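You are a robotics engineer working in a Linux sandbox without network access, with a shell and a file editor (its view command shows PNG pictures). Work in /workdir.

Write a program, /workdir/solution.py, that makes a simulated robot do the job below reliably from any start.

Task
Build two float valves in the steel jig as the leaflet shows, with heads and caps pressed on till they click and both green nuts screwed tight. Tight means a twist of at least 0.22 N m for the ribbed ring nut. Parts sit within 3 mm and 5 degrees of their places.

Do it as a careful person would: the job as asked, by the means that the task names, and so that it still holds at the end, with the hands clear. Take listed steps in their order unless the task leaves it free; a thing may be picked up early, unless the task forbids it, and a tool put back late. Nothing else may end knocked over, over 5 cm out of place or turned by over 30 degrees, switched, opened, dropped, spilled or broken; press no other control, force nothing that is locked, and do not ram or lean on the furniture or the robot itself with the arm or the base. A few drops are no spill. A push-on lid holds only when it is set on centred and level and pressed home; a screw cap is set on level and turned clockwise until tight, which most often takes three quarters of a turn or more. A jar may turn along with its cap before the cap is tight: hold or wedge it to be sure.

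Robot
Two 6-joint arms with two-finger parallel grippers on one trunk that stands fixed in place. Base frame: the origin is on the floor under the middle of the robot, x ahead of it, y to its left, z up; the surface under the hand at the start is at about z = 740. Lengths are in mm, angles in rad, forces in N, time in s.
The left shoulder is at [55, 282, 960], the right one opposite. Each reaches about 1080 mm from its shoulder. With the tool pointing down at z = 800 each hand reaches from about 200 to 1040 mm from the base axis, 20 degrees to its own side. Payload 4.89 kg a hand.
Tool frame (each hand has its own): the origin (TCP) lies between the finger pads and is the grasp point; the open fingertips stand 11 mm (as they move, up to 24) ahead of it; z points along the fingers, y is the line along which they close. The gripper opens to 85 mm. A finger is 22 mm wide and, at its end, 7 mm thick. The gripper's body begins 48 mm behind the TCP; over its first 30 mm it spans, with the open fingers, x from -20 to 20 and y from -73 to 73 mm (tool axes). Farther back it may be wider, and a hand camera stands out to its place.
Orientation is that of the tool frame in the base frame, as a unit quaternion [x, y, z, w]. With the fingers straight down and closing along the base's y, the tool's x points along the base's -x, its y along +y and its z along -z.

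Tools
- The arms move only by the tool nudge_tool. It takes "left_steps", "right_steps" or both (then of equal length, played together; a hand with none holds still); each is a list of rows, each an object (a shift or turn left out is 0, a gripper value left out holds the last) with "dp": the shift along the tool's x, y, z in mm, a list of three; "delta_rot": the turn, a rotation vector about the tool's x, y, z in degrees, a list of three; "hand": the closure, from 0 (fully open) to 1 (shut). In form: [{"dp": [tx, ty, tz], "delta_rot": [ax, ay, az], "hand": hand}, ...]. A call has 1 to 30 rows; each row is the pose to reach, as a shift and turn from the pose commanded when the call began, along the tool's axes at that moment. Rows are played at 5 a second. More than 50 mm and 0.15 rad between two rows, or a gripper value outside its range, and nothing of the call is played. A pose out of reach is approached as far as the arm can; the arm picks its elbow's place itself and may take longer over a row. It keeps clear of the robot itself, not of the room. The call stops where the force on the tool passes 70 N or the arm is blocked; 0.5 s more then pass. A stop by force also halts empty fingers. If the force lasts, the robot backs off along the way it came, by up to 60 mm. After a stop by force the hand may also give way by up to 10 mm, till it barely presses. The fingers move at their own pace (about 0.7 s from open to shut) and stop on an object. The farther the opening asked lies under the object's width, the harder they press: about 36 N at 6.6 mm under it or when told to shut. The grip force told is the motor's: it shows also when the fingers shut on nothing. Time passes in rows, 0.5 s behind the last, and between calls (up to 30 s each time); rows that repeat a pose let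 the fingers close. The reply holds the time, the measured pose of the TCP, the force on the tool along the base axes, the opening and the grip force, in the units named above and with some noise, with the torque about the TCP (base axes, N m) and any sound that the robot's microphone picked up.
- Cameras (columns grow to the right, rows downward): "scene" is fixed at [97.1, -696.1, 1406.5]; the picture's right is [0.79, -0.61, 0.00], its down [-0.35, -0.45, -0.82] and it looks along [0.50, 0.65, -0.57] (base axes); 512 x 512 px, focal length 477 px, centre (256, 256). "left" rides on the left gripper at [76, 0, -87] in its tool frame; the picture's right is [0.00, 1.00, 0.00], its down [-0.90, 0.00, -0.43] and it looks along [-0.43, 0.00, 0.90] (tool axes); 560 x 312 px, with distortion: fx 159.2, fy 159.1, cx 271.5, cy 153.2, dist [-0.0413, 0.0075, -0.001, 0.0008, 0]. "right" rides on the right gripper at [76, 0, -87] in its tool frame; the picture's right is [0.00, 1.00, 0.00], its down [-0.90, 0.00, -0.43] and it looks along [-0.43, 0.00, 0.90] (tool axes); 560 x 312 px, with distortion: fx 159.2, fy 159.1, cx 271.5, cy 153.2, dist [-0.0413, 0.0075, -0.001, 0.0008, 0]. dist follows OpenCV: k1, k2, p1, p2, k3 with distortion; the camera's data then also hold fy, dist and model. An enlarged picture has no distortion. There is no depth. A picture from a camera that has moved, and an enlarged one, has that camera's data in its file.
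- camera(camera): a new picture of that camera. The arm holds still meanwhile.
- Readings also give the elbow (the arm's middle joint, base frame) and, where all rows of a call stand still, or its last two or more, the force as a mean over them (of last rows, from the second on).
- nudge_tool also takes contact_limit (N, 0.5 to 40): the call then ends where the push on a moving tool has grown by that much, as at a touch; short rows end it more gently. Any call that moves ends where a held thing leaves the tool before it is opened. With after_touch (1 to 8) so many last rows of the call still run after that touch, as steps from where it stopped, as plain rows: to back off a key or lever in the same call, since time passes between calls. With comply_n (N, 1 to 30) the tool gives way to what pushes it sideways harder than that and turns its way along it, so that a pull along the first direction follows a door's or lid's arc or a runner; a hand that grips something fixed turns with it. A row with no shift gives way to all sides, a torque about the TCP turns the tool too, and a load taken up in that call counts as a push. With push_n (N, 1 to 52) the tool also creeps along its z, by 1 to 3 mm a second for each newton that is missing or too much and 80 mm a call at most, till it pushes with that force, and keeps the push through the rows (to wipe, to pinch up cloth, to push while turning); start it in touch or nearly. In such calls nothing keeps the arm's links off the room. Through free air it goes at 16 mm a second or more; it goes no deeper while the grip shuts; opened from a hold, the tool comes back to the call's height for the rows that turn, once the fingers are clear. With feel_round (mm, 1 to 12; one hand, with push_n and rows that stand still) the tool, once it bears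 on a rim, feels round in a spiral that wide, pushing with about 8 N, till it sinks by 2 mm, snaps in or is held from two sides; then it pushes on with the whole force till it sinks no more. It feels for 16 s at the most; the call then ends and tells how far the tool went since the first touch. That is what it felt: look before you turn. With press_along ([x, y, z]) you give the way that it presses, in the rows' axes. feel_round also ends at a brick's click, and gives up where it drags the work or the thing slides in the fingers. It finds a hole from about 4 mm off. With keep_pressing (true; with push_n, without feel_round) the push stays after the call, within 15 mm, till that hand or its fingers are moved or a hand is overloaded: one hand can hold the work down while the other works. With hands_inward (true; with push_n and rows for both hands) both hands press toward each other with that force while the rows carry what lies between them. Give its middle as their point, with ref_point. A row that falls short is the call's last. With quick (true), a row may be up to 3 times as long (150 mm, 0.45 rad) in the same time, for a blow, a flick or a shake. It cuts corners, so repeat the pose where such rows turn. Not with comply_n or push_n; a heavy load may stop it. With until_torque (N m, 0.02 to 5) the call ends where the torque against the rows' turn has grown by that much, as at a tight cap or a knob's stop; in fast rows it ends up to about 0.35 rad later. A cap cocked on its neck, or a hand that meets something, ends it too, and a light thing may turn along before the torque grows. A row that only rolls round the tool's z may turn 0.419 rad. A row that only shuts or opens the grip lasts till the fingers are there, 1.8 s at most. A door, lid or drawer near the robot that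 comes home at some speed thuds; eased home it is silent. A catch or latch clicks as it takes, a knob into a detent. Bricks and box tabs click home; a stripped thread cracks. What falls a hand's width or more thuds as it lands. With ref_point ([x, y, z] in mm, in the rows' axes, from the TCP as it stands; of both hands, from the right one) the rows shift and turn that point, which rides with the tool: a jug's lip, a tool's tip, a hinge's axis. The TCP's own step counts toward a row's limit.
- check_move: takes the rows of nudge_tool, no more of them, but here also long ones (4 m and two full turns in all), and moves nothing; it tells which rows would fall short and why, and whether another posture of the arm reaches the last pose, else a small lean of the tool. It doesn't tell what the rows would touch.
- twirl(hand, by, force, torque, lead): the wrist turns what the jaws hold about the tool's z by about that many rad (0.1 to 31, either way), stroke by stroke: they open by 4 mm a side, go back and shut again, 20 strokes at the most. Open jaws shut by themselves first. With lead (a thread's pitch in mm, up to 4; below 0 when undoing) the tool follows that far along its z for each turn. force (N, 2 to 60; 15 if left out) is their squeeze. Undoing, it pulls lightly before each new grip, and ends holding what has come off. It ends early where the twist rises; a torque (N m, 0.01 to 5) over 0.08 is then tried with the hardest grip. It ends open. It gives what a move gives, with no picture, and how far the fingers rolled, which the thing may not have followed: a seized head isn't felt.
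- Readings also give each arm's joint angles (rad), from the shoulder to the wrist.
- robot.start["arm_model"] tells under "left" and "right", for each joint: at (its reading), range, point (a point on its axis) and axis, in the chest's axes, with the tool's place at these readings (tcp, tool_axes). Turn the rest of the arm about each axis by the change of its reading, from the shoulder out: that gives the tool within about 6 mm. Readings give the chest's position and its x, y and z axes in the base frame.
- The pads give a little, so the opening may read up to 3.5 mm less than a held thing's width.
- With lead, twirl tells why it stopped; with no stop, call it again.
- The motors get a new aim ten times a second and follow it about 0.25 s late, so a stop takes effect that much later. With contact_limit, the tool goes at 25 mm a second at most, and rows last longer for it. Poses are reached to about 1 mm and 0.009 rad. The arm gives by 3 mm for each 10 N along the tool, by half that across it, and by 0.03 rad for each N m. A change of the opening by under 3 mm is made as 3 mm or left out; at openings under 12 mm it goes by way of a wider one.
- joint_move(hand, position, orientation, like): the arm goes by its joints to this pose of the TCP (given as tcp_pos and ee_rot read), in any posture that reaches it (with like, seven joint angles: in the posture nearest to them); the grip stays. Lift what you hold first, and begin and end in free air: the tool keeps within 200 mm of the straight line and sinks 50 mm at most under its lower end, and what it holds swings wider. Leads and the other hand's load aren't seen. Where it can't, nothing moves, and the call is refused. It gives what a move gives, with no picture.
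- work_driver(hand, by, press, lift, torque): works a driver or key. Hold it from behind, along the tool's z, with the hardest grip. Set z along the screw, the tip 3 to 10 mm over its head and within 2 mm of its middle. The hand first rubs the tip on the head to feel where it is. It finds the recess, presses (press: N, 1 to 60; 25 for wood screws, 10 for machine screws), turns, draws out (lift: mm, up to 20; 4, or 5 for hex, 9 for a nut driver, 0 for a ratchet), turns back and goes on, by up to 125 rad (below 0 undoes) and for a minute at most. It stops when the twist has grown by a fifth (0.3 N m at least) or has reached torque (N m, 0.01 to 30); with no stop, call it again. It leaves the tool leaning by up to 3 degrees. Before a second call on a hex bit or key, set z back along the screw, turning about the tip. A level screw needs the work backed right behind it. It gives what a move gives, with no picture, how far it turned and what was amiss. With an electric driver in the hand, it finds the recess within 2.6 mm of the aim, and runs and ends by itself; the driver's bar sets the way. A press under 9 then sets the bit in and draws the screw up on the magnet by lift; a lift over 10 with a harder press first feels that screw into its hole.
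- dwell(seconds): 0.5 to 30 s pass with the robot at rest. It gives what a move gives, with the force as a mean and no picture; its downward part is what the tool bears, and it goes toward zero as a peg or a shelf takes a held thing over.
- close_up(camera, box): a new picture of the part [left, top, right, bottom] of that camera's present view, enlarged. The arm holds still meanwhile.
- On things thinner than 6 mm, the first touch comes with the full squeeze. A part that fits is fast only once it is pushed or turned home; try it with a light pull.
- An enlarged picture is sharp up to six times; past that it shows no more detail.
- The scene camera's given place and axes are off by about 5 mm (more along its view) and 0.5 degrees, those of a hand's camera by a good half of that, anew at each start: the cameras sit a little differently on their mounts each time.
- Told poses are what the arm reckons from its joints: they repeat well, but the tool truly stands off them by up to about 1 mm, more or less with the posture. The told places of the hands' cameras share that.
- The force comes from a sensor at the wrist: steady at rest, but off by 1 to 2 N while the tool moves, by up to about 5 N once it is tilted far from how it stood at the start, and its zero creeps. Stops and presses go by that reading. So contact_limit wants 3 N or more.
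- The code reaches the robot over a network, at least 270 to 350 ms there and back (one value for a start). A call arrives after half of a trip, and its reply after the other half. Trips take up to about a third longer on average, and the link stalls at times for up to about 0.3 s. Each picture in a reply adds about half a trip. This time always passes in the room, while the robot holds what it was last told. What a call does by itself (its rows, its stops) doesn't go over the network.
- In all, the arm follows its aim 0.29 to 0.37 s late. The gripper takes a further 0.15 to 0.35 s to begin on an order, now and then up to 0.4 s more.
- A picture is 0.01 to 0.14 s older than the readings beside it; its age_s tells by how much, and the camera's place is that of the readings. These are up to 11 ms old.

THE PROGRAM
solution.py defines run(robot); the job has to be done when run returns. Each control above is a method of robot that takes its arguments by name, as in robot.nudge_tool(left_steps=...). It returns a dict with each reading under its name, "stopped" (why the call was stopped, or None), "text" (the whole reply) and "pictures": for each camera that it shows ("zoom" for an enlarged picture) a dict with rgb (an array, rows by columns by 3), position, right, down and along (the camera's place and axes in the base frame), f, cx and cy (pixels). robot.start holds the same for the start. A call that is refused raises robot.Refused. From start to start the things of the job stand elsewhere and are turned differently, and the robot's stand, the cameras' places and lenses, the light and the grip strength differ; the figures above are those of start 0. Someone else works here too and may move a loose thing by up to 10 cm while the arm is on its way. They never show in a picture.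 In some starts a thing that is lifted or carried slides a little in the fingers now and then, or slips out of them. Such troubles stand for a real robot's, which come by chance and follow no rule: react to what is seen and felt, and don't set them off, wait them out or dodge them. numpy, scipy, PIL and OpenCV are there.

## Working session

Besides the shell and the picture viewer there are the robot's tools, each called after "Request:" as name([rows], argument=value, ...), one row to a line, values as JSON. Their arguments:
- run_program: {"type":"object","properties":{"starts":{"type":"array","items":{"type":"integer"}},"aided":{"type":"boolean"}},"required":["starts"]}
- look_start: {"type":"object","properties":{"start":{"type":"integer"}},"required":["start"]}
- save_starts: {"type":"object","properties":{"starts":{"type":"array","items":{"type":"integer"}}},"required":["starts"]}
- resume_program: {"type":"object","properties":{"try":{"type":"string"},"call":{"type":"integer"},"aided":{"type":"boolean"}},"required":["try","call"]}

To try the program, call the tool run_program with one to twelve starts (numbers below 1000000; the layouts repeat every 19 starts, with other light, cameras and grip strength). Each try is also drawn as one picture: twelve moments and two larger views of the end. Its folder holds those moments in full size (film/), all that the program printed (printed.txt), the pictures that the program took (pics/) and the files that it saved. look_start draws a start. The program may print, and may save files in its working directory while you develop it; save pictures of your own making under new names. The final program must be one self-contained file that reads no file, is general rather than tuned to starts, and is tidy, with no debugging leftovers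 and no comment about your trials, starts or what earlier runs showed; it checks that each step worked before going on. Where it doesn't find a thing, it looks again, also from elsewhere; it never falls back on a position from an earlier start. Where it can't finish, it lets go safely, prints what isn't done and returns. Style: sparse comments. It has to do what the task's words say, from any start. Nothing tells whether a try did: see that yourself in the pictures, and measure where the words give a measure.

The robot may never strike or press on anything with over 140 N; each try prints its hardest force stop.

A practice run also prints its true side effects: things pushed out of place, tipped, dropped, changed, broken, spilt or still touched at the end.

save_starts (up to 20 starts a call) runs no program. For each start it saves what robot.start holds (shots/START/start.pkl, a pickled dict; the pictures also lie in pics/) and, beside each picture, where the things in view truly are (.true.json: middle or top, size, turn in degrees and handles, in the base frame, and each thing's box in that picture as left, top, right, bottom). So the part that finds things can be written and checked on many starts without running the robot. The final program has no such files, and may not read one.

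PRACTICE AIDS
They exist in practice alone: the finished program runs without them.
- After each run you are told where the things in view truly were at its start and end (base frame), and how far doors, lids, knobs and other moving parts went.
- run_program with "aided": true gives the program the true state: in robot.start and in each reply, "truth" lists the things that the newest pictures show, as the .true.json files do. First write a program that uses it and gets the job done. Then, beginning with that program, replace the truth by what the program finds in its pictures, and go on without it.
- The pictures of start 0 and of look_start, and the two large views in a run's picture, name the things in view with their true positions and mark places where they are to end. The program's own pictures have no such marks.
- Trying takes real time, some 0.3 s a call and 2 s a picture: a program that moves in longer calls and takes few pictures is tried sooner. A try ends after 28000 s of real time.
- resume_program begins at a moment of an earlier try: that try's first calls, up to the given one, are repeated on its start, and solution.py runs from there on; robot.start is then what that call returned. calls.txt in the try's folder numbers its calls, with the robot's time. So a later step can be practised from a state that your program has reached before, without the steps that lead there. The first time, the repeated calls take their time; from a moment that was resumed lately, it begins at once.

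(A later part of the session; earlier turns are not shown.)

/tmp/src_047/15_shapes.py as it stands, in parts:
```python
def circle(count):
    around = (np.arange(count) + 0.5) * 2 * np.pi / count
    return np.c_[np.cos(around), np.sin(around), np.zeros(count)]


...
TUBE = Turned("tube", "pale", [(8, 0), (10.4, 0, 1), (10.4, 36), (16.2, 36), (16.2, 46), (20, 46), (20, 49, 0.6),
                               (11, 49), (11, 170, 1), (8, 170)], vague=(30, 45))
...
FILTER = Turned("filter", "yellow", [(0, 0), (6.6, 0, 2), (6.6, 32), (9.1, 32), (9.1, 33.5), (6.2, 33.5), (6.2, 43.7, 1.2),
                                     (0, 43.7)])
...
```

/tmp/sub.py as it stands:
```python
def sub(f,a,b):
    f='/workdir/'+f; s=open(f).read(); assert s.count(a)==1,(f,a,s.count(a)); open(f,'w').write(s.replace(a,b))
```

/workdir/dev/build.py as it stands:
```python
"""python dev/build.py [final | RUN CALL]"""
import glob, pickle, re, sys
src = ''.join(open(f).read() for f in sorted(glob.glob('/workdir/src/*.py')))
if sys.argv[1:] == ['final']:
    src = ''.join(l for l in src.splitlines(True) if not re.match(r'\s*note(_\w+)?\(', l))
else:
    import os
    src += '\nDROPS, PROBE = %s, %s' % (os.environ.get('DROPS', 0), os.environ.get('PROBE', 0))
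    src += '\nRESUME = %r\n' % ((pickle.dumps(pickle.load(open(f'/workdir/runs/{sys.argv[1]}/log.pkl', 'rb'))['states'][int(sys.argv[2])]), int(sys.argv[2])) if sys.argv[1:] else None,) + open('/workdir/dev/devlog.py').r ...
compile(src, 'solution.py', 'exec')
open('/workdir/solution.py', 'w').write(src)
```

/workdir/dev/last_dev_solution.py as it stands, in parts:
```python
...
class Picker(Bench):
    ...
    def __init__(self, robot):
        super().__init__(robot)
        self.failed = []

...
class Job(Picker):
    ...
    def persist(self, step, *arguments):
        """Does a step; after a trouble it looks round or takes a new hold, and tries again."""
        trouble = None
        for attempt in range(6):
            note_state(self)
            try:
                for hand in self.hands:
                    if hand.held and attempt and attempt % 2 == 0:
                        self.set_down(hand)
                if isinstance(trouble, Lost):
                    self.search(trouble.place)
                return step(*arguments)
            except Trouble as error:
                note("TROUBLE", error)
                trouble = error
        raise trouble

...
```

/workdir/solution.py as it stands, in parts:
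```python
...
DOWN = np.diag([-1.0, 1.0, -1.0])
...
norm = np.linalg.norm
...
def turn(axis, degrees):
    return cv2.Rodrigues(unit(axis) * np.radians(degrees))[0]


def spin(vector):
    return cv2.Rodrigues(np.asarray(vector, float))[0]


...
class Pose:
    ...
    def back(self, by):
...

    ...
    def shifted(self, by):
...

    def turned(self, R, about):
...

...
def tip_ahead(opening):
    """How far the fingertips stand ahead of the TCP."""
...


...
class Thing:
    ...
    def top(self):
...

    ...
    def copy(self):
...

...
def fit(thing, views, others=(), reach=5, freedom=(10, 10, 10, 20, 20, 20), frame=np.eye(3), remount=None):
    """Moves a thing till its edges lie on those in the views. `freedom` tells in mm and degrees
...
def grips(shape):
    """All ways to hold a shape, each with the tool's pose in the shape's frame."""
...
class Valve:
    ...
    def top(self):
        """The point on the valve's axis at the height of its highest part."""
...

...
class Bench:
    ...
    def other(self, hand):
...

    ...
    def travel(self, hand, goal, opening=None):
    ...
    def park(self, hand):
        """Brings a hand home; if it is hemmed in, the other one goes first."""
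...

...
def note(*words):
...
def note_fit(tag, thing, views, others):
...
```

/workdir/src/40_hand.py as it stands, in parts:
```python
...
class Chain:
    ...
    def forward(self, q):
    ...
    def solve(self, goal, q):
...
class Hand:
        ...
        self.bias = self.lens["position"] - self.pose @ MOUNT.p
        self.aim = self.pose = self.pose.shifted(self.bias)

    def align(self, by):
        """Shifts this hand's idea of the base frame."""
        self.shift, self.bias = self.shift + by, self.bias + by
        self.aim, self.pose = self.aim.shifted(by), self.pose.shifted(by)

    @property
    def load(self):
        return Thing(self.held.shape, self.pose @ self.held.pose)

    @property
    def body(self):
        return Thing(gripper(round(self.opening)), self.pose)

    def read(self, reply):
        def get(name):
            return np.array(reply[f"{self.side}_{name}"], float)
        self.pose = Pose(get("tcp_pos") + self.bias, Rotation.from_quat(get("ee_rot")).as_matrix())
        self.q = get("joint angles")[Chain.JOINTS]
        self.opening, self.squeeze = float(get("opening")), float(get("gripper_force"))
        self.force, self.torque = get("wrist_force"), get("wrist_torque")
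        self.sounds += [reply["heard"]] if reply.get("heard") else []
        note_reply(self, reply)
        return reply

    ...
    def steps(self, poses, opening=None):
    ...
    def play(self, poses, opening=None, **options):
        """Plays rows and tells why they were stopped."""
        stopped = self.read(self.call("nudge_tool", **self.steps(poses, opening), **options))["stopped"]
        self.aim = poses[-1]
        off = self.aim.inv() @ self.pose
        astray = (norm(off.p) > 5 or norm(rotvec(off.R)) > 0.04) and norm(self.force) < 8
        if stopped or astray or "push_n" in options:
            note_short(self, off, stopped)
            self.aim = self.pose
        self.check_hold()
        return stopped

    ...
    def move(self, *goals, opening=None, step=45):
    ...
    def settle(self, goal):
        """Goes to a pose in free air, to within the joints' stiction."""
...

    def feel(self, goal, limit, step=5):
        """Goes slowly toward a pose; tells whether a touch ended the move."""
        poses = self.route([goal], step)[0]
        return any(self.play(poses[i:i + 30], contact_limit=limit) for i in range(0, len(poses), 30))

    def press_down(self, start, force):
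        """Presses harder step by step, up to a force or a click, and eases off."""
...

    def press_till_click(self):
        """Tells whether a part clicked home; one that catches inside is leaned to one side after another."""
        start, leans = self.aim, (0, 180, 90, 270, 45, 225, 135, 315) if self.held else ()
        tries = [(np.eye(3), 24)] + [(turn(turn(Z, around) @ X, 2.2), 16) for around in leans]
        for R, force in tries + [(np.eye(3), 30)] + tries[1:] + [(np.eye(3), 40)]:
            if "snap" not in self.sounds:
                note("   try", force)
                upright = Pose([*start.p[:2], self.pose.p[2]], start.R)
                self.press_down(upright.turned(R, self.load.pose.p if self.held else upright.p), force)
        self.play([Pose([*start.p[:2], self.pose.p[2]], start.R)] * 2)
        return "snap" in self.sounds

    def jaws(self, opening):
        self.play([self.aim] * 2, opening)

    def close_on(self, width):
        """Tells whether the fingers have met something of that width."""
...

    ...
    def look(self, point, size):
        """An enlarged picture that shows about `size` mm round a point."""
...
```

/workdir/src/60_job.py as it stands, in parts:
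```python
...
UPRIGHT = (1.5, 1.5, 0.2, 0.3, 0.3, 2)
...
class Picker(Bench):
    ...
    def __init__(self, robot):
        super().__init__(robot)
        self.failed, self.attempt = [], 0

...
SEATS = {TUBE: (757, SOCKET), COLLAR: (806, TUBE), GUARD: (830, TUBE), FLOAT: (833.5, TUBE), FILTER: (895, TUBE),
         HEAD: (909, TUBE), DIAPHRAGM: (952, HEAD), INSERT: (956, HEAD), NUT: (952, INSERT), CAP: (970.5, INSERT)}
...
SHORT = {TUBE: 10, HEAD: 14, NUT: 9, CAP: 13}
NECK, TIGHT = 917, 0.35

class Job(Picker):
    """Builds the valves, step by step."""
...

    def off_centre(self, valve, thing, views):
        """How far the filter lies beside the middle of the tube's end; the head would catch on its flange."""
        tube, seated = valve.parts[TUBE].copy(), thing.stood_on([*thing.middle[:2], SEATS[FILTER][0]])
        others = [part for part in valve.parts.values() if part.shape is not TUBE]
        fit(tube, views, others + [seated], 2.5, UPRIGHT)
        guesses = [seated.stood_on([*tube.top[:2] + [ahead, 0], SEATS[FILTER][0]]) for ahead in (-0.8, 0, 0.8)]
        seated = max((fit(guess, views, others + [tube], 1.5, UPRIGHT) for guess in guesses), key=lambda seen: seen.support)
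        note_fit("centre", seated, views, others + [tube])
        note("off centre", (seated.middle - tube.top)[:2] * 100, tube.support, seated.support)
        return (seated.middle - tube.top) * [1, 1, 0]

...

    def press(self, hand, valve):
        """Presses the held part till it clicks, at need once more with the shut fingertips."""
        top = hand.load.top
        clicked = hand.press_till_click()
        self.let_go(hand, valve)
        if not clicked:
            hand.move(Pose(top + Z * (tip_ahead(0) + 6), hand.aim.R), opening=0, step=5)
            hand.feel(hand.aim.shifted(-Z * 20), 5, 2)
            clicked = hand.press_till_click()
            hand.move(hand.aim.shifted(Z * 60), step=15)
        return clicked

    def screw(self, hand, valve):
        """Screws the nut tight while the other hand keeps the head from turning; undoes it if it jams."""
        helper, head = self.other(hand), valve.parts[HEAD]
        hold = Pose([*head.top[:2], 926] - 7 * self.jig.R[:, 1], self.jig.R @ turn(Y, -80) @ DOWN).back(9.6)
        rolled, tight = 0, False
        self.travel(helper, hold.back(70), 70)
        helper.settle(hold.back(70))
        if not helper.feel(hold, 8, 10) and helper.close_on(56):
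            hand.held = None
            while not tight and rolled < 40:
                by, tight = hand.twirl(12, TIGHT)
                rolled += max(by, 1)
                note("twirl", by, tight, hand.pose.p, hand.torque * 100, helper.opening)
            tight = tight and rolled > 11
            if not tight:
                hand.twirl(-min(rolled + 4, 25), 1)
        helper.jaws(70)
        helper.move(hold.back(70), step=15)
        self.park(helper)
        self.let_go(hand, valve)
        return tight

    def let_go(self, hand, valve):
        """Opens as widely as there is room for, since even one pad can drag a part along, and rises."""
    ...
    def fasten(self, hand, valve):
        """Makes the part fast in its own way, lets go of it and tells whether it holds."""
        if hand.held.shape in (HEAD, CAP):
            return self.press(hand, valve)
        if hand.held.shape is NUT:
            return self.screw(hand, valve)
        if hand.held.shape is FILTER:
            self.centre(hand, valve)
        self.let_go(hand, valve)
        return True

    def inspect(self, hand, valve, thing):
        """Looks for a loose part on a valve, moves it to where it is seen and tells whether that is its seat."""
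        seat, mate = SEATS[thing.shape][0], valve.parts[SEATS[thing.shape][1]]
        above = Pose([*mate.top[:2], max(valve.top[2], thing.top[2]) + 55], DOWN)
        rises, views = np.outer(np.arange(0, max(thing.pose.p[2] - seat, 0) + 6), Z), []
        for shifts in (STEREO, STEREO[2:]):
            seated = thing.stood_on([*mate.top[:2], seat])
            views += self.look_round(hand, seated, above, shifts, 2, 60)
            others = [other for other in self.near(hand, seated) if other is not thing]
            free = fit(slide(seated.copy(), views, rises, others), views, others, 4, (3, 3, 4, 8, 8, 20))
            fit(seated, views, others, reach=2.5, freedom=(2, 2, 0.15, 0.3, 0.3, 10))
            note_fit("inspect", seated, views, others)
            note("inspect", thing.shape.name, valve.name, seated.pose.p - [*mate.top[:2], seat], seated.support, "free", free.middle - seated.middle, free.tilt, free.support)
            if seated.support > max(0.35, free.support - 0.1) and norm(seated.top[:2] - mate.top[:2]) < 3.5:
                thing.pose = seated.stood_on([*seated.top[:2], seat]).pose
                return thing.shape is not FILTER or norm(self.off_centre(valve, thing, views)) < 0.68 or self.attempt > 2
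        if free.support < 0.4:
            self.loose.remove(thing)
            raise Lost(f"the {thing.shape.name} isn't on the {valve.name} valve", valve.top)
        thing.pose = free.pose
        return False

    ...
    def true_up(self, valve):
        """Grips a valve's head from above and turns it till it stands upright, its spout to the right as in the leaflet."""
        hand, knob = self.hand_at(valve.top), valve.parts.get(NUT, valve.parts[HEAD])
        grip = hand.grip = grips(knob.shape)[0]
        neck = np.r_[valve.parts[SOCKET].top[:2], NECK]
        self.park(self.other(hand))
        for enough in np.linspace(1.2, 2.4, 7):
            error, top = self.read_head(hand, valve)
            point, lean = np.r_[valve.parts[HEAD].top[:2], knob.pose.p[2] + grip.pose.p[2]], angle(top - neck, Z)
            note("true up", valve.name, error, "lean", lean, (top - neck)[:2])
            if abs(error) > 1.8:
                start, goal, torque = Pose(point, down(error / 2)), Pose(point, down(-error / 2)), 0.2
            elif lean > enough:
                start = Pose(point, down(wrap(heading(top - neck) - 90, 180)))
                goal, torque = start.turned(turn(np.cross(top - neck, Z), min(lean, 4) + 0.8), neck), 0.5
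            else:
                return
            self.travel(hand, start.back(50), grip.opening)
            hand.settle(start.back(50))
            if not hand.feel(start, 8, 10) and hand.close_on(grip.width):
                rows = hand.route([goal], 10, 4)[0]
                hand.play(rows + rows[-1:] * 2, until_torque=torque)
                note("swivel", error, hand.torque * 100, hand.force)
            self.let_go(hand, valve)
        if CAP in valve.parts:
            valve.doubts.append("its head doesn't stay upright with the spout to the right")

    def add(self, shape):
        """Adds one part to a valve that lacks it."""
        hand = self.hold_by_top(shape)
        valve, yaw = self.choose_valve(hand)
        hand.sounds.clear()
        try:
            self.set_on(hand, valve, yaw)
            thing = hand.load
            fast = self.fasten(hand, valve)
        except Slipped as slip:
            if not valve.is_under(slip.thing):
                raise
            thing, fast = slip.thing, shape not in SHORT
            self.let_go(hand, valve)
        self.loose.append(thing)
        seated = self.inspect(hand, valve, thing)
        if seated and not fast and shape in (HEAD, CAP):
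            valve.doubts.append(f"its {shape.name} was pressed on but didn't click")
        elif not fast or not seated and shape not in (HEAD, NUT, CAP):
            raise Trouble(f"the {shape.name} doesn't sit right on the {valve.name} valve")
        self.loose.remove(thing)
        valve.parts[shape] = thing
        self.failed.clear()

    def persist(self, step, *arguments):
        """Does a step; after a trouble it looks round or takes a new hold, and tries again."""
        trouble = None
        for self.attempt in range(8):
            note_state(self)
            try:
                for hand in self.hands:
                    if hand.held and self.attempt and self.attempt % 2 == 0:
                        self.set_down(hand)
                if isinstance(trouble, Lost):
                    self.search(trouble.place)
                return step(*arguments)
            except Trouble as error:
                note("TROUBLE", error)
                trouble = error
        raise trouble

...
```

```bash
cd /workdir && python - <<'EOF'
exec(open('/workdir/dev/sub.py').read())
f='src/60_job.py'
s=open(f).read()
a=s.index('    def off_centre(self'); b=s.index('    def press(self')
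new='''    def grasp(self, hand, pose, width, opening):
        """Closes the fingers on a part of a valve, and tells whether they have it."""
        self.travel(hand, pose.back(STAND_OFF), opening)
        hand.settle(pose.back(STAND_OFF))
        return not hand.feel(pose, 8, 10) and hand.close_on(width)

    def see_filter(self, hand, valve):
        """Looks straight down on a valve; gives its filter and the middle of the tube's end."""
        tube, seat = valve.parts[TUBE].copy(), SEATS[FILTER][0]
        self.travel(hand, Pose(tube.top + Z * 75 - DOWN @ hand.mount.p, DOWN), 30)
        views, others = [hand.look(tube.top, 34)], [part for part in valve.parts.values() if part.shape is not TUBE]
        fit(tube, views, others + [Thing(FILTER, Pose([*tube.top[:2], seat]))], 2.5, UPRIGHT)
        guesses = [Thing(FILTER, Pose([*(tube.top + shift)[:2], seat])) for shift in 0.7 * circle(3)]
        seen = max((fit(guess, views, others + [tube], 1.5, UPRIGHT) for guess in guesses), key=lambda seen: seen.support)
        note_fit("centre", seen, views, others + [tube])
        note("off centre", (seen.middle - tube.top)[:2] * 100, tube.support, seen.support)
        return seen, tube.top

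    def centre(self, hand, valve):
        """Shifts the filter to the middle of the tube's end, or the head would catch on its flange."""
        grip, left_at = hand.grip, None
        for enough in np.linspace(0.3, 0.6, 7):
            seen, middle = self.see_filter(hand, valve)
            off = (seen.middle - middle) * [1, 1, 0]
            if norm(off) < enough or seen.support < 0.4:
                return
            place = seen.top if left_at is None else left_at
            if self.grasp(hand, Pose([*place[:2], SEATS[FILTER][0] + grip.pose.p[2]], DOWN), grip.width, grip.opening):
                # The pads have pushed the filter into their middle along y.
                hand.creep([hand.tips[0], place[1], hand.tips[2] + 1.2] - off)
                left_at = hand.tips
            self.let_go(hand, valve)

'''
s=s[:a]+new+s[b:]
open(f,'w').write(s)
sub(f,'''        self.travel(helper, hold.back(70), 70)
        helper.settle(hold.back(70))
        if not helper.feel(hold, 8, 10) and helper.close_on(56):
''','''        if self.grasp(helper, hold, 56, 70):
''')
sub(f,"helper.move(hold.back(70), step=15)","helper.move(hold.back(STAND_OFF), step=15)")
sub(f,"NECK, TIGHT = 917, 0.35","NECK, STAND_OFF, TIGHT = 917, 70, 0.35")
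sub(f,'''        if hand.held.shape is FILTER:
            self.centre(hand, valve)
''','')
sub(f,"return thing.shape is not FILTER or norm(self.off_centre(valve, thing, views)) < 0.68 or self.attempt > 2","return True")
sub(f,'''            self.travel(hand, start.back(50), grip.opening)
            hand.settle(start.back(50))
            if not hand.feel(start, 8, 10) and hand.close_on(grip.width):
''','''            if self.grasp(hand, start, grip.width, grip.opening):
''')
sub(f,'''        self.loose.append(thing)
        seated = self.inspect(hand, valve, thing)
''','''        self.loose.append(thing)
        if shape is FILTER:
            self.centre(hand, valve)
        seated = self.inspect(hand, valve, thing)
''')
sub(f,"self.failed, self.attempt = [], 0","self.failed = []")
sub(f,"for self.attempt in range(8):","for attempt in range(8):")
sub(f,"if hand.held and self.attempt and self.attempt % 2 == 0:","if hand.held and attempt and attempt % 2 == 0:")
g='src/40_hand.py'
sub(g,'''    def read(self, reply):''','''    @property
    def tips(self):
        return self.pose @ (Z * tip_ahead(self.opening))

    def read(self, reply):''')
sub(g,'''    def feel(self, goal, limit, step=5):''','''    def creep(self, point):
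        """Edges the fingertips toward a point close by, against the joints' stiction."""
        for _ in range(12):
            miss = point - self.tips
            note("   creep", miss * 100, self.force)
            if norm(miss * [1, 1, 0.25]) < 0.18:
                break
            self.play([self.aim.shifted(0.8 * miss)] * 2)

    def feel(self, goal, limit, step=5):''')
sub(g,"astray = (norm(off.p) > 5 or","astray = (norm(off.p) > 7 or")
s=open(g).read()
a=s.index('    def press_till_click(self):'); b=s.index('    def jaws(self, opening):')
new='''    def press_till_click(self):
        """Tells whether a part clicked home; one that catches inside is leaned to one side after another."""
        start = self.aim
        leans = [(turn(axis, 2.7), 15) for axis in circle(8)] if self.held else []
        for R, force in [(np.eye(3), 24), *leans, (np.eye(3), 29), *leans, (np.eye(3), 40)]:
            if "snap" not in self.sounds:
                note("   try", force)
                upright = Pose([*start.p[:2], self.pose.p[2]], start.R)
                self.press_down(upright.turned(R, upright.p - Z * 105), force)
        self.play([Pose([*start.p[:2], self.pose.p[2]], start.R)] * 2)
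        return "snap" in self.sounds

'''
open(g,'w').write(s[:a]+new+s[b:])
EOF
grep -n "def circle" -A4 src/15_shapes.py; grep -n "attempt" src/*.py
cat > /tmp/exp.py <<'EOF'

def _build(self):
    for valve, hand in zip(self.valves, self.hands):
        self.park(self.other(hand))
        thing = valve.parts.pop(FILTER); self.loose.append(thing)
        hand.grip = grips(FILTER)[0]
        self.centre(hand, valve)
        self.inspect(hand, valve, thing)
Job.build = _build
Job.clear_away = lambda self: None
EOF
python dev/build.py 049_start111 622 && cat /tmp/exp.py >> solution.py
```

```text
3:def circle(count):
4-    around = (np.arange(count) + 0.5) * 2 * np.pi / count
5-    return np.c_[np.cos(around), np.sin(around), np.zeros(count)]
6-
7-
src/60_job.py:254:        for attempt in range(3):
src/60_job.py:262:            if hand.load.pose.p[2] > enough and attempt:
src/60_job.py:465:        for attempt in range(8):
src/60_job.py:469:                    if hand.held and attempt and attempt % 2 == 0:
```

Request:
resume_program(try="049_start111", call=622)

```text
start 111: the program ran to its end; ended at 1167 s after 220 calls; force stops 0; side effects: none; picture: runs/057_start111/film.png
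truly, at the start (base frame, mm): riser tube middle [803.0, 290.0, 831.0], turned 53.0 degrees; height collar middle [696.0, 160.0, 758.0], turned 90.0 degrees; float guard middle [723.0, 223.0, 764.0], turned 83.0 degrees; ring float middle [803.0, 88.0, 771.0], turned 2.0 degrees; inlet filter middle [594.0, 70.0, 768.0], turned 120.0 degrees; rubber diaphragm middle [509.0, 148.0, 747.0], turned 63.0 degrees; pilot insert middle [644.0, 213.0, 759.0], turned -102.0 degrees; riser tube middle [611.0, -476.0, 831.0], turned 131.0 degrees; height collar middle [680.0, -360.0, 758.0], turned -90.0 degrees; float guard middle [782.0, -350.0, 764.0], turned 32.0 degrees; ring float middle [796.0, -455.0, 771.0], turned 137.0 degrees; inlet filter middle [518.0, -308.0, 748.0], turned -112.0 degrees; rubber diaphragm middle [544.0, -462.0, 751.0], turned -104.0 degrees; pilot insert middle [595.0, -334.0, 759.0], turned -90.0 degrees; spout head middle [665.0, 78.0, 763.0], turned 140.0 degrees; ribbed ring nut middle [685.0, 312.0, 754.0], turned 40.0 degrees
truly, at the end (base frame, mm): riser tube middle [660.0, -30.0, 842.0], turned 87.0 degrees; height collar middle [660.0, -30.0, 818.0], turned 80.0 degrees; float guard middle [660.0, -30.0, 848.0], turned 83.0 degrees; ring float middle [659.0, -30.0, 859.0], turned 4.0 degrees; inlet filter middle [660.0, -30.0, 917.0], turned 36.0 degrees; rubber diaphragm middle [509.0, 148.0, 747.0], turned 63.0 degrees; pilot insert middle [644.0, 213.0, 759.0], turned -102.0 degrees; riser tube middle [660.0, -150.0, 842.0], turned 148.0 degrees; float guard middle [660.0, -150.0, 848.0], turned 45.0 degrees; ring float middle [661.0, -149.0, 859.0], turned 134.0 degrees; inlet filter middle [660.0, -150.0, 917.0], turned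 105.0 degrees; rubber diaphragm middle [544.0, -462.0, 751.0], turned -104.0 degrees; pilot insert middle [595.0, -334.0, 759.0], turned -90.0 degrees; spout head middle [665.0, 78.0, 763.0], turned 140.0 degrees; ribbed ring nut middle [685.0, 312.0, 754.0], turned 40.0 degrees; dust cap middle [647.0, 157.0, 754.0], turned 37.0 degrees
The left valve isn't done: it lacks the filter; it lacks the head; it lacks the diaphragm; it lacks the insert; it lacks the nut; it lacks the cap.
The right valve isn't done: it lacks the filter; it lacks the head; it lacks the diaphragm; it lacks the insert; it lacks the nut; it lacks the cap.
```

```bash
cd /workdir && cut -c1-130 runs/057_start111/log.txt | grep -v "way\|fit"
```

```text
[625 856s] off centre [-69.6  -6.2] 0.73 0.66
[633 871s]    creep [ 69.6  11.5 120. ] [ 0.5 -0.2  0.3]
[634 872s]    creep [69.6  1.5 30. ] [ 0.9 -0.1 -0.4]
[635 873s]    creep [-50.4 -18.5  20. ] [ 1.  -0.4  0.3]
[636 875s]    creep [-70.4  11.5 -90. ] [ 0.7 -0.6 -0.1]
[637 876s]    creep [ 39.6 -18.5  20. ] [ 0.3 -0.3 -0.1]
[638 877s]    creep [ 39.6 -18.5  20. ] [ 0.4 -0.3  0. ]
[639 879s]    creep [ 39.6 -18.5  20. ] [ 0.3 -0.5 -0.2]
[640 880s]    creep [-20.4  51.5 -70. ] [0.  0.1 0.2]
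[641 881s]    creep [-30.4 -78.5  20. ] [0.2 0.  0. ]
[642 883s]    creep [-30.4  51.5  30. ] [ 0.  -0.1  0. ]
[643 884s]    creep [29.6 -8.5 10. ] [0.2 0.3 0. ]
[644 885s]    creep [29.6  1.5 20. ] [0.1 0.3 0.1]
[646 888s] let go left [659.4 -29.9 955.7] 12.4 [ 0.2  0.  -0.4]
[650 893s] off centre [ 29.7 -55.6] 0.75 0.66
[656 904s]    creep [-29.7  46.7 120. ] [ 0.4 -0.1  0.5]
[657 905s]    creep [-39.7  26.7  30. ] [ 0.1 -0.1  0.2]
[658 907s]    creep [ 40.3 -43.3 -80. ] [ 0.2 -0.2  0. ]
[659 908s]    creep [-9.7 36.7 50. ] [0.9 0.  0.4]
[660 909s]    creep [-19.7  26.7  50. ] [ 0.6 -0.1  0.2]
[661 911s]    creep [ -29.7 -123.3  -60. ] [ 0.2  0.1 -0.2]
[662 912s]    creep [-49.7  16.7  50. ] [ 0.3 -0.3  0. ]
[663 913s]    creep [ 30.3 -43.3 -60. ] [ 0.5 -0.3 -0.7]
[664 915s]    creep [10.3 86.7 80. ] [0.6 0.  0.1]
[665 916s]    creep [ 10.3 -33.3 -60. ] [ 0.5 -0.1  0. ]
[666 917s]    creep [ 20.3 -33.3 -50. ] [ 0.5 -0.5 -0.2]
[667 919s]    creep [-39.7  16.7  50. ] [0.7 0.1 0.8]
[669 922s] let go left [659.1 -29.8 955.7] 12.4 [0.4 0.3 0.7]
[673 926s] off centre [ 29.1 -51.8] 0.72 0.69
[678 936s]    creep [-29.1 105.6 120. ] [ 0.2 -0.4  0.4]
[679 937s]    creep [20.9 15.6  0. ] [ 0.5 -0.4 -0.1]
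[680 938s]    creep [20.9 15.6  0. ] [ 0.3 -0.5  0.4]
[681 940s]    creep [-39.1 -54.4  20. ] [ 0.2 -0.7  0.1]
[682 941s]    creep [20.9  5.6 20. ] [ 0.6 -0.8 -0.1]
[683 942s]    creep [20.9  5.6 30. ] [ 0.8 -0.9  0. ]
[684 944s]    creep [-39.1  85.6  30. ] [ 0.7 -0.3  0. ]
[685 945s]    creep [-39.1 -54.4  10. ] [ 0.8 -0.9  0.1]
[686 946s]    creep [ 10.9   5.6 -80. ] [ 0.5 -0.8 -0.2]
[687 948s]    creep [ 0.9  5.6 40. ] [ 0.5 -0.8 -0.4]
[688 949s] let go left [658.6 -29.  955.1] 13.3 [ 0.5 -0.9 -0.3]
[692 954s] off centre [-19.4  15.9] 0.71 0.69
[698 959s] inspect filter left [-0.1  0.2  0.1] 0.75 free [ 0.1 -0.1  0.6] 1.04 0.81
[703 966s] off centre [-43.    2.2] 0.73 0.78
[709 978s]    creep [ 43.  -23.4 120. ] [-0.3  0.2  1.1]
[710 979s]    creep [ 43.  -13.4  20. ] [-0.5  0.   1.1]
[711 980s]    creep [ 33.  -13.4  30. ] [-0.7  0.4  0.6]
[712 982s]    creep [ 33.  -13.4  30. ] [-0.6  0.3  0.8]
[713 983s]    creep [-87.  -13.4   0. ] [-0.5  0.   0.4]
[714 985s]    creep [13.  16.6 10. ] [-0.7  0.3  0.6]
[715 986s]    creep [ 43.  -13.4   0. ] [-0.3  0.4  0.3]
[716 987s]    creep [ 43.  -13.4   0. ] [-0.4 -0.4  0.7]
[717 988s]    creep [-27.   56.6   0. ] [-0.3  0.2  0.9]
[718 990s]    creep [-37.  -93.4  10. ] [ 0.1 -0.2  0.5]
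[719 991s]    creep [ -37.    66.6 -110. ] [-0.4  0.2  0.8]
[720 992s]    creep [ 53.  -13.4 -10. ] [0.1 0.3 0.2]
[722 996s] let go right [ 659.6 -149.5  955.3] 13.3 [-0.2  0.2  0.3]
[726 1000s] off centre [ 32.7 -51.1] 0.72 0.8
[734 1014s]    creep [-32.7  56.6 120. ] [-0.3 -0.1  0.7]
[735 1016s]    creep [ -2.7  36.6 -10. ] [ 0.  -0.2  1. ]
[736 1017s]    creep [-2.7 36.6  0. ] [-0.2  0.5  1. ]
[737 1018s]    creep [ 67.3 -33.4   0. ] [-0.4  0.1  0.6]
[738 1020s]    creep [-102.7  -23.4   10. ] [-0.2 -0.2  0.6]
[739 1021s]    creep [-22.7  46.6  20. ] [-0.3 -0.2  0.8]
[740 1022s]    creep [ 37.3 -33.4  20. ] [0.  0.4 0.6]
[741 1024s]    creep [ 27.3 -33.4  30. ] [-0.1 -0.1  0.6]
[742 1025s]    creep [-12.7  66.6  10. ] [-0.3 -0.3  0.6]
[743 1026s]    creep [ 57.3 -23.4 -80. ] [-0.3  0.1  0.6]
[744 1027s]    creep [-32.7  46.6  50. ] [ 0.  -0.3  0.5]
[745 1029s]    creep [ 67.3 -33.4  20. ] [-0.3  0.1  0.9]
[747 1032s] let go right [ 659.9 -148.   956.1] 13.6 [0.  0.2 0.9]
[751 1036s] off centre [34.6 67.4] 0.77 0.77
[759 1050s]    creep [-34.6 -18.2 120. ] [-0.1 -0.1  1.1]
[760 1052s]    creep [-44.6  -8.2  20. ] [-0.6  0.3  0.9]
[761 1053s]    creep [-44.6  -8.2  20. ] [-0.3 -0.2  0.8]
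[762 1054s]    creep [105.4  -8.2 -50. ] [0.  0.1 0.5]
[763 1056s]    creep [105.4  -8.2 -50. ] [-0.1  0.   0.9]
[764 1057s]    creep [-54.6 -28.2  40. ] [-0.4 -0.1  0.7]
[765 1059s]    creep [-54.6 -28.2  40. ] [-0.3 -0.1  0.6]
[766 1060s]    creep [ 25.4  61.8 -50. ] [-0.2  0.1  0.8]
[767 1061s]    creep [-34.6 -18.2  50. ] [-0.1  0.   0.6]
[768 1063s]    creep [  5.4  51.8 -50. ] [-0.1 -0.2  0.1]
[769 1064s]    creep [ 15.4 -98.2  30. ] [-0.1 -0.2  0.8]
[770 1065s]    creep [25.4 61.8 60. ] [-0.3  0.1  0.7]
[772 1068s] let go right [ 658.8 -149.   955.8] 13.6 [-0.3  0.5  0.3]
[776 1072s] off centre [ 62.8 -40.5] 0.75 0.79
[784 1087s]    creep [-62.8  -9.5 120. ] [-0.1  0.3  1.1]
[785 1088s]    creep [-62.8  10.5   0. ] [-0.1 -0.2  0.5]
[786 1090s]    creep [77.2  0.5 10. ] [0.  0.1 0.9]
[787 1091s]    creep [-72.8  30.5  20. ] [-0.2  0.1  0.7]
[788 1092s]    creep [  -2.8  -79.5 -110. ] [ 0.1 -0.2  0.9]
[789 1094s]    creep [17.2 60.5 20. ] [-0.5  0.3  0.9]
[790 1095s]    creep [27.2 60.5 20. ] [-0.2  0.2  0.7]
[791 1096s]    creep [ 17.2 -89.5  40. ] [-0.2  0.4  0.8]
[792 1098s]    creep [-62.8 -19.5 -80. ] [-0.5  0.2  0.8]
[793 1099s]    creep [ 7.2 60.5 40. ] [0.  0.4 0.6]
[794 1100s]    creep [ 77.2 -29.5  20. ] [0.5 0.  1.1]
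[795 1102s]    creep [-62.8  -9.5  60. ] [-0.3  0.1  0.6]
[797 1105s] let go right [ 657.  -150.1  955.4] 13.6 [-0.1  0.   0.8]
[801 1109s] off centre [ -8.9 -85.6] 0.75 0.79
[805 1117s]    creep [  8.9  46.3 120. ] [-0.1  0.2  0.2]
[806 1119s]    creep [-51.1 -23.7  30. ] [-0.1 -0.2  0.3]
[807 1120s]    creep [28.9 36.3 40. ] [-0.1  0.   0.5]
[808 1121s]    creep [-41.1 -33.7 -60. ] [-0.7  0.2  0.1]
[809 1123s]    creep [28.9 46.3 50. ] [-0.2  0.1  0.5]
[810 1124s]    creep [28.9 46.3 50. ] [0.  0.4 0.8]
[811 1125s]    creep [-41.1 -23.7 -30. ] [-0.4  0.2 -0.1]
[812 1127s]    creep [-41.1 -23.7 -40. ] [ 0.1 -0.1  0.2]
[813 1128s]    creep [ 98.9 -43.7  30. ] [0.  0.3 0.5]
[814 1129s]    creep [-21.1 -33.7 -50. ] [-0.1 -0.2  0.5]
[815 1130s]    creep [28.9 36.3 50. ] [-0.2  0.4  0.7]
[816 1132s]    creep [-41.1 -43.7 -50. ] [-0.3  0.   0.2]
[818 1135s] let go right [ 656.7 -149.9  954.7] 13.6 [-0.3  0.1  0.6]
[822 1139s] off centre [-12.6 -65.9] 0.73 0.8
[830 1153s]    creep [ 12.6 154.9 120. ] [-0.1  0.6  1.2]
[831 1155s]    creep [-7.4 -5.1 20. ] [0.1 0.3 0.6]
[832 1157s] let go right [ 657.5 -148.9  954.5] 13.6 [-0.5  0.4  0.5]
[836 1161s] off centre [ -5.5 -11.6] 0.71 0.75
[842 1166s] inspect filter right [ 0.7 -0.5  0.1] 0.77 free [0.  0.1 0.5] 0.76 0.78
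[842 1166s] STATE
[842 1166s] END cpu 3.0 real 148.43 MB 109
```

```bash
cd /workdir && cat > /tmp/exp.py <<'EOF'

def _build(self):
    hand = self.hands[1]; rng = np.random.default_rng(0)
    self.park(self.hands[0])
    base = Pose([659, -149, 1000], DOWN)
    self.travel(hand, base)
    for w, n in (((0, 0, 3), 2), ((1.2, 1.2, 2), 2), ((1.2, -1.2, 2), 2), ((0, 1.5, 5), 2), ((0, 1.5, 5), 1), ((3, 3, 5), 2)):
        E = []
        for k in range(10):
            t = base.shifted([*rng.uniform(-0.5, 0.5, 2), 0])
            hand.play([t.shifted(w)] * n + [t] * n)
            E.append(hand.tips - t @ (Z * tip_ahead(hand.opening)))
        E = np.array(E) * 100
        note(w, n, 'mean', E.mean(0), 'std', E.std(0), 'x', E[:, 0].round(), 'y', E[:, 1].round())
Job.build = _build
Job.clear_away = lambda self: None
EOF
python dev/build.py 049_start111 622 && cat /tmp/exp.py >> solution.py
```

```text
(no output)
```

Request:
resume_program(try="049_start111", call=622)

```text
start 111: the program ran to its end; ended at 960 s after 64 calls; force stops 0; side effects: none; picture: runs/058_start111/film.png
truly, at the start (base frame, mm): riser tube middle [803.0, 290.0, 831.0], turned 53.0 degrees; height collar middle [696.0, 160.0, 758.0], turned 90.0 degrees; float guard middle [723.0, 223.0, 764.0], turned 83.0 degrees; ring float middle [803.0, 88.0, 771.0], turned 2.0 degrees; inlet filter middle [594.0, 70.0, 768.0], turned 120.0 degrees; rubber diaphragm middle [509.0, 148.0, 747.0], turned 63.0 degrees; pilot insert middle [644.0, 213.0, 759.0], turned -102.0 degrees; riser tube middle [611.0, -476.0, 831.0], turned 131.0 degrees; height collar middle [680.0, -360.0, 758.0], turned -90.0 degrees; float guard middle [782.0, -350.0, 764.0], turned 32.0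 degrees; ring float middle [796.0, -455.0, 771.0], turned 137.0 degrees; inlet filter middle [518.0, -308.0, 748.0], turned -112.0 degrees; rubber diaphragm middle [544.0, -462.0, 751.0], turned -104.0 degrees; pilot insert middle [595.0, -334.0, 759.0], turned -90.0 degrees; spout head middle [665.0, 78.0, 763.0], turned 140.0 degrees; ribbed ring nut middle [685.0, 312.0, 754.0], turned 40.0 degrees
truly, at the end (base frame, mm): riser tube middle [660.0, -30.0, 842.0], turned 87.0 degrees; height collar middle [660.0, -30.0, 818.0], turned 80.0 degrees; float guard middle [660.0, -30.0, 848.0], turned 83.0 degrees; ring float middle [659.0, -30.0, 859.0], turned 4.0 degrees; inlet filter middle [659.0, -30.0, 917.0], turned 32.0 degrees; rubber diaphragm middle [509.0, 148.0, 747.0], turned 63.0 degrees; pilot insert middle [644.0, 213.0, 759.0], turned -102.0 degrees; riser tube middle [660.0, -150.0, 842.0], turned 148.0 degrees; float guard middle [660.0, -150.0, 848.0], turned 45.0 degrees; ring float middle [661.0, -149.0, 859.0], turned 134.0 degrees; inlet filter middle [660.0, -150.0, 917.0], turned 111.0 degrees; rubber diaphragm middle [544.0, -462.0, 751.0], turned -104.0 degrees; pilot insert middle [595.0, -334.0, 759.0], turned -90.0 degrees; spout head middle [665.0, 78.0, 763.0], turned 140.0 degrees; ribbed ring nut middle [685.0, 312.0, 754.0], turned 40.0 degrees; dust cap middle [647.0, 157.0, 754.0], turned 37.0 degrees
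The left valve isn't done: it lacks the head; it lacks the diaphragm; it lacks the insert; it lacks the nut; it lacks the cap.
The right valve isn't done: it lacks the head; it lacks the diaphragm; it lacks the insert; it lacks the nut; it lacks the cap.
```

```bash
cd /workdir && cut -c1-260 runs/058_start111/log.txt | grep -v "way\|fit"
```

```text
[636 877s] (0, 0, 3) 2 mean [-59.4 -38.2   1.7] std [18.5 26.5 19.7] x [-59. -79. -77. -56. -50. -27. -31. -58. -82. -75.] y [ -2. -46. -66. -48. -58. -45. -48. -32. -59.  23.]
[646 894s] (1.2, 1.2, 2) 2 mean [-85.  -47.3 -10.3] std [26.1 32.1 23. ] x [-118. -142.  -67.  -75.  -54.  -54.  -89.  -78.  -84.  -89.] y [-37. -20. -73. -73. -40.  -4. -87.   4. -54. -91.]
[656 912s] (1.2, -1.2, 2) 2 mean [-80.8 -45.8 -12.3] std [22.6 28.5  6.4] x [ -42.  -45. -114.  -98.  -94.  -64.  -83.  -89. -100.  -78.] y [-87. -89. -34. -17. -38. -59. -41. -10. -74. -10.]
[666 929s] (0, 1.5, 5) 2 mean [-79.3 -31.4  15.7] std [20.2 25.6 24.6] x [ -76.  -64.  -85.  -95.  -32.  -98.  -79.  -65.  -97. -100.] y [-15. -43. -42. -39. -45.   2.  10. -37. -84. -21.]
[676 942s] (0, 1.5, 5) 1 mean [-87.2 -42.4  12.7] std [30.9 21.3 17.8] x [ -71.  -88.  -97. -126.  -57. -128.  -87. -123.  -30.  -64.] y [-25. -63. -48. -48. -28. -62. -71. -21.  -2. -57.]
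[686 960s] (3, 3, 5) 2 mean [-67.2 -22.3  24.7] std [23.  40.1 29.7] x [ -93.  -25.  -92. -100.  -49.  -87.  -57.  -51.  -58.  -59.] y [-98. -67. -19. -48. -18. -28.  14. -26.  29.  39.]
[686 960s] STATE
[686 960s] END cpu 0.26 real 41.28 MB 89
```

```bash
cd /workdir && python - <<'EOF'
g='src/40_hand.py'
s=open(g).read()
a=s.index('    def creep(self'); b=s.index('    def feel(self, goal')
new='''    def creep(self, point):
        """Brings the fingertips to a point close by; the wrist's two tilts move them in the finest steps."""
        self.play([self.aim.shifted(point - self.tips)] * 2)
        for enough in np.linspace(0.14, 0.28, 8):
            miss, aim = (point - self.tips)[:2], self.aim
            note("   creep", miss * 100, self.force)
            if norm(miss) < enough:
                break
            points, axes = (wrist[3:5] for wrist in self.chain.forward(self.q)[1:])
            turns = np.linalg.solve(np.cross(axes, self.tips - points)[:, :2].T, 0.8 * miss)
            for pivot, axis, by in zip(points, axes, turns):
                aim = aim.turned(spin(axis * by), pivot)
            self.play([aim] * 2)

'''
open(g,'w').write(s[:a]+new+s[b:])
EOF
cat > /tmp/exp.py <<'EOF'

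def _build(self):
    for valve, hand in zip(self.valves, self.hands):
        self.park(self.other(hand))
        thing = valve.parts.pop(FILTER); self.loose.append(thing)
        hand.grip = grips(FILTER)[0]
        self.centre(hand, valve)
        self.inspect(hand, valve, thing)
Job.build = _build
Job.clear_away = lambda self: None
EOF
python dev/build.py 049_start111 622 && cat /tmp/exp.py >> solution.py
```

```text
(no output)
```

Request:
resume_program(try="049_start111", call=622)

```text
start 111: the program ran to its end; ended at 1138 s after 197 calls; force stops 0; side effects: none; picture: runs/059_start111/film.png
truly, at the start (base frame, mm): riser tube middle [803.0, 290.0, 831.0], turned 53.0 degrees; height collar middle [696.0, 160.0, 758.0], turned 90.0 degrees; float guard middle [723.0, 223.0, 764.0], turned 83.0 degrees; ring float middle [803.0, 88.0, 771.0], turned 2.0 degrees; inlet filter middle [594.0, 70.0, 768.0], turned 120.0 degrees; rubber diaphragm middle [509.0, 148.0, 747.0], turned 63.0 degrees; pilot insert middle [644.0, 213.0, 759.0], turned -102.0 degrees; riser tube middle [611.0, -476.0, 831.0], turned 131.0 degrees; height collar middle [680.0, -360.0, 758.0], turned -90.0 degrees; float guard middle [782.0, -350.0, 764.0], turned 32.0 degrees; ring float middle [796.0, -455.0, 771.0], turned 137.0 degrees; inlet filter middle [518.0, -308.0, 748.0], turned -112.0 degrees; rubber diaphragm middle [544.0, -462.0, 751.0], turned -104.0 degrees; pilot insert middle [595.0, -334.0, 759.0], turned -90.0 degrees; spout head middle [665.0, 78.0, 763.0], turned 140.0 degrees; ribbed ring nut middle [685.0, 312.0, 754.0], turned 40.0 degrees
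truly, at the end (base frame, mm): riser tube middle [660.0, -30.0, 842.0], turned 87.0 degrees; height collar middle [660.0, -30.0, 818.0], turned 80.0 degrees; float guard middle [660.0, -30.0, 848.0], turned 83.0 degrees; ring float middle [659.0, -30.0, 859.0], turned 4.0 degrees; inlet filter middle [660.0, -30.0, 917.0], turned 44.0 degrees; rubber diaphragm middle [509.0, 148.0, 747.0], turned 63.0 degrees; pilot insert middle [644.0, 213.0, 759.0], turned -102.0 degrees; riser tube middle [660.0, -150.0, 842.0], turned 148.0 degrees; float guard middle [660.0, -150.0, 848.0], turned 45.0 degrees; ring float middle [661.0, -149.0, 859.0], turned 134.0 degrees; inlet filter middle [660.0, -149.0, 917.0], turned 107.0 degrees; rubber diaphragm middle [544.0, -462.0, 751.0], turned -104.0 degrees; pilot insert middle [595.0, -334.0, 759.0], turned -90.0 degrees; spout head middle [665.0, 78.0, 763.0], turned 140.0 degrees; ribbed ring nut middle [685.0, 312.0, 754.0], turned 40.0 degrees; dust cap middle [647.0, 157.0, 754.0], turned 37.0 degrees
The left valve isn't done: it lacks the filter; it lacks the head; it lacks the diaphragm; it lacks the insert; it lacks the nut; it lacks the cap.
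The right valve isn't done: it lacks the filter; it lacks the head; it lacks the diaphragm; it lacks the insert; it lacks the nut; it lacks the cap.
```

```bash
cd /workdir && cut -c1-70 runs/059_start111/log.txt | grep -v "way\|fit"
```

```text
[625 856s] off centre [-70.6  -5.5] 0.72 0.68
[634 872s]    creep [-19.4  26. ] [ 0.6  0.  -0.1]
[635 873s]    creep [-19.4  26. ] [ 0.7 -0.1 -0.1]
[636 875s]    creep [-19.4  26. ] [0.7 0.  0. ]
[637 876s]    creep [ 40.6 -54. ] [ 0.7  0.4 -0.3]
[638 877s]    creep [-19.4  26. ] [ 1.   0.  -0.5]
[639 879s]    creep [-19.4  26. ] [ 0.9 -0.1 -0.7]
[640 880s]    creep [ 40.6 -44. ] [ 0.4  0.2 -0.2]
[641 881s]    creep [-29.4  16. ] [ 0.4  0.3 -0.2]
[643 884s] let go left [657.8 -28.7 955.1] 12.4 [ 0.2  0.2 -0.4]
[647 889s] off centre [-72.3  55.2] 0.71 0.68
[656 904s]    creep [-12.9  13.7] [ 0.3 -0.3  0.5]
[657 906s]    creep [-17.7  13.7] [ 0.2 -0.2  0.5]
[658 907s]    creep [-17.7  13.7] [ 0.4 -0.3  0.6]
[659 908s]    creep [ 62.3 -66.3] [ 0.7 -0.4  0.3]
[660 910s]    creep [-7.7 13.7] [ 0.1 -0.4  0.2]
[661 912s] let go left [659.4 -29.8 955.1] 12.4 [ 0.2 -0.5  0.5]
[665 916s] off centre [ -1.2 -75. ] 0.77 0.67
[674 932s]    creep [-28.8  16. ] [ 0.5 -0.5  0.2]
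[675 933s]    creep [-28.8  16. ] [ 0.8 -0.5  0. ]
[676 934s]    creep [-28.8  16. ] [ 0.2 -0.5 -0.1]
[677 936s]    creep [-28.8  16. ] [ 0.5 -0.4  0.1]
[678 937s]    creep [ 91.2 -34. ] [ 0.4 -0.4  0.1]
[679 938s]    creep [-8.8 46. ] [ 0.2 -0.4 -0.1]
[680 940s]    creep [-8.8 46. ] [ 0.  -0.3  0. ]
[681 941s]    creep [ 61.2 -24. ] [ 0.7 -0.2  0.3]
[683 944s] let go left [660.1 -29.1 955.4] 13.3 [ 0.3  0.1 -0.1]
[687 948s] off centre [44.7 44.1] 0.72 0.73
[692 958s]    creep [  5.3 -40. ] [ 0.3  0.1 -0.3]
[693 959s]    creep [ 15.3 -40. ] [ 0.5  0.3 -0.5]
[694 961s]    creep [-34.7  30. ] [ 0.3 -0.1 -0.8]
[695 962s]    creep [ 25.3 -30. ] [ 0.4 -0.3 -0.4]
[696 963s]    creep [-44.7  15.2] [ 0.3  0.1 -0.6]
[697 965s]    creep [75.3 20. ] [ 0.  -0.2  0.2]
[698 966s]    creep [-54.7  40. ] [ 0.5 -0.4 -0.1]
[699 967s]    creep [ 15.3 -50. ] [ 0.3 -0.5 -0.1]
[701 970s] let go left [660.4 -29.6 956.3] 13.6 [ 0.5 -0.1  0. ]
[705 975s] off centre [ 55.6 -31. ] 0.72 0.71
[710 985s]    creep [14.4 -8.7] [0.3 0.3 0.1]
[711 986s]    creep [24.4 -8.7] [0.3 0.4 0.3]
[712 987s]    creep [-45.6  61.3] [-0.2 -0.1  0.1]
[713 989s]    creep [34.4 11.3] [ 0.3 -0.1 -0.2]
[714 990s]    creep [44.4 11.3] [-0.1  0.  -0.4]
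[715 991s]    creep [44.4 11.3] [ 0.1 -0.1 -0.1]
[716 993s]    creep [-95.6 -28.7] [ 0.  -0.5 -0.1]
[717 994s]    creep [14.4 31.3] [ 0.   0.3 -0.2]
[719 997s] let go left [658.7 -28.8 955.3] 13.3 [-0.1  0.2 -0.3]
[723 1001s] off centre [-0.4 67.8] 0.76 0.7
[732 1017s]    creep [20.4 62.2] [0.3 0.2 0.3]
[733 1019s]    creep [ 60.4 -27.8] [0.3 0.1 0.4]
[734 1020s]    creep [-59.6 -27.8] [0.4 0.3 0.1]
[735 1021s]    creep [ 0.4 52.2] [0.6 0.3 0.2]
[736 1023s]    creep [70.4 -7.8] [0.4 0.3 0.3]
[737 1024s]    creep [-59.6 -27.8] [0.3 0.1 0.4]
[738 1025s]    creep [ 0.4 62.2] [0.3 0.2 0.3]
[739 1026s]    creep [   0.4 -107.8] [ 0.6 -0.3  0.2]
[741 1030s] let go left [659.2 -30.1 955.8] 13.6 [0.4 0.1 0. ]
[745 1034s] off centre [  0.3 -78.7] 0.78 0.67
[754 1050s]    creep [  9.7 -31.3] [ 0.4  0.2 -0.1]
[755 1051s]    creep [  9.7 -31.3] [ 0.5  0.4 -0.3]
[756 1052s]    creep [-50.3  28.7] [ 0.3  0.5 -0.2]
[757 1054s]    creep [  9.7 -31.3] [ 0.4  0.2 -0.1]
[758 1055s]    creep [  9.7 -31.3] [ 0.4  0.1 -0.4]
[759 1056s]    creep [-80.3   8.7] [ 0.   0.  -0.2]
[760 1058s]    creep [89.7 38.7] [ 0.6 -0.4  0.2]
[761 1059s]    creep [-50.3  38.7] [0.6 0.2 0.3]
[763 1062s] let go left [659.1 -28.9 954.9] 13.6 [ 0.2 -0.2  0. ]
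[770 1069s] inspect filter left [0.3 0.4 0.1] 0.73 free [ 0.2 -0.3  0.
[775 1076s] off centre [-43.7   3.5] 0.72 0.77
[781 1087s]    creep [-36.3  53.6] [-0.1  0.2  0.8]
[782 1088s]    creep [33.7 -6.4] [0.  0.1 0.9]
[783 1090s]    creep [33.7 -6.4] [-0.1 -0.2  0.7]
[784 1091s]    creep [33.7 -6.4] [0.  0.1 1. ]
[785 1092s]    creep [-106.3  -26.4] [-0.5  0.2  0.7]
[786 1094s]    creep [ 43.7 -36.4] [-0.6  0.   0.5]
[787 1095s]    creep [-6.3 33.6] [-0.3  0.1  0.1]
[788 1096s]    creep [-6.3 33.6] [-0.1  0.5  0.4]
[790 1100s] let go right [ 658.5 -148.2  955.9] 13.3 [-0.1 -0.1  0.5]
[794 1104s] off centre [-65.6  70.6] 0.76 0.74
[800 1115s]    creep [ 35.6 -20.6] [0.3 0.  0.7]
[801 1116s]    creep [-24.4  59.4] [-0.1  0.3  0.6]
[802 1118s]    creep [-14.4 -90.6] [ 0.1 -0.1  0.7]
[803 1119s]    creep [-34.4  49.4] [0.1 0.4 0.6]
[804 1120s]    creep [ 65.6 -30.6] [-0.2 -0.1  0.4]
[805 1122s]    creep [-24.4  59.4] [-0.2  0.3  0.5]
[806 1123s]    creep [-24.4  49.4] [-0.1  0.   0.6]
[807 1124s]    creep [ 45.6 -10.6] [ 0.1 -0.1  0.7]
[809 1128s] let go right [ 659.7 -148.9  955.3] 13.6 [0.1 0.2 0.6]
[813 1132s] off centre [ 7.5 27.2] 0.69 0.77
[819 1137s] inspect filter right [0.8 0.1 0.1] 0.76 free [ 0.  -0.   0
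[819 1137s] STATE
[819 1137s] END cpu 2.98 real 132.73 MB 108
```

```bash
cd /workdir && python - <<'EOF'
exec(open('/workdir/dev/sub.py').read())
g='src/40_hand.py'
s=open(g).read()
a=s.index('    def creep(self'); b=s.index('    def feel(self, goal')
new='''    def land(self, point):
        """Brings the fingertips to a point close by. The joints stick, so it lands anew till it is spot on."""
        goal = self.aim.shifted(point - self.tips)
        for n, enough in enumerate(np.linspace(0.2, 0.4, 16)):
            self.play([goal.shifted(turn(Z, 137 * n) @ [0.7, 0, 4])] * 2 + [goal] * 2)
            miss = point - self.tips
            note("   land", miss * 100, self.force)
            if norm(miss[:2]) < enough:
                break
            goal = goal.shifted(miss / min(n + 2, 4))

'''
open(g,'w').write(s[:a]+new+s[b:])
sub('src/60_job.py','hand.creep(','hand.land(')
sub('src/60_job.py','np.linspace(0.3, 0.6, 7)','np.linspace(0.36, 0.6, 7)')
EOF
python dev/build.py 049_start111 622 && cat /tmp/exp.py >> solution.py
```

```text
(no output)
```

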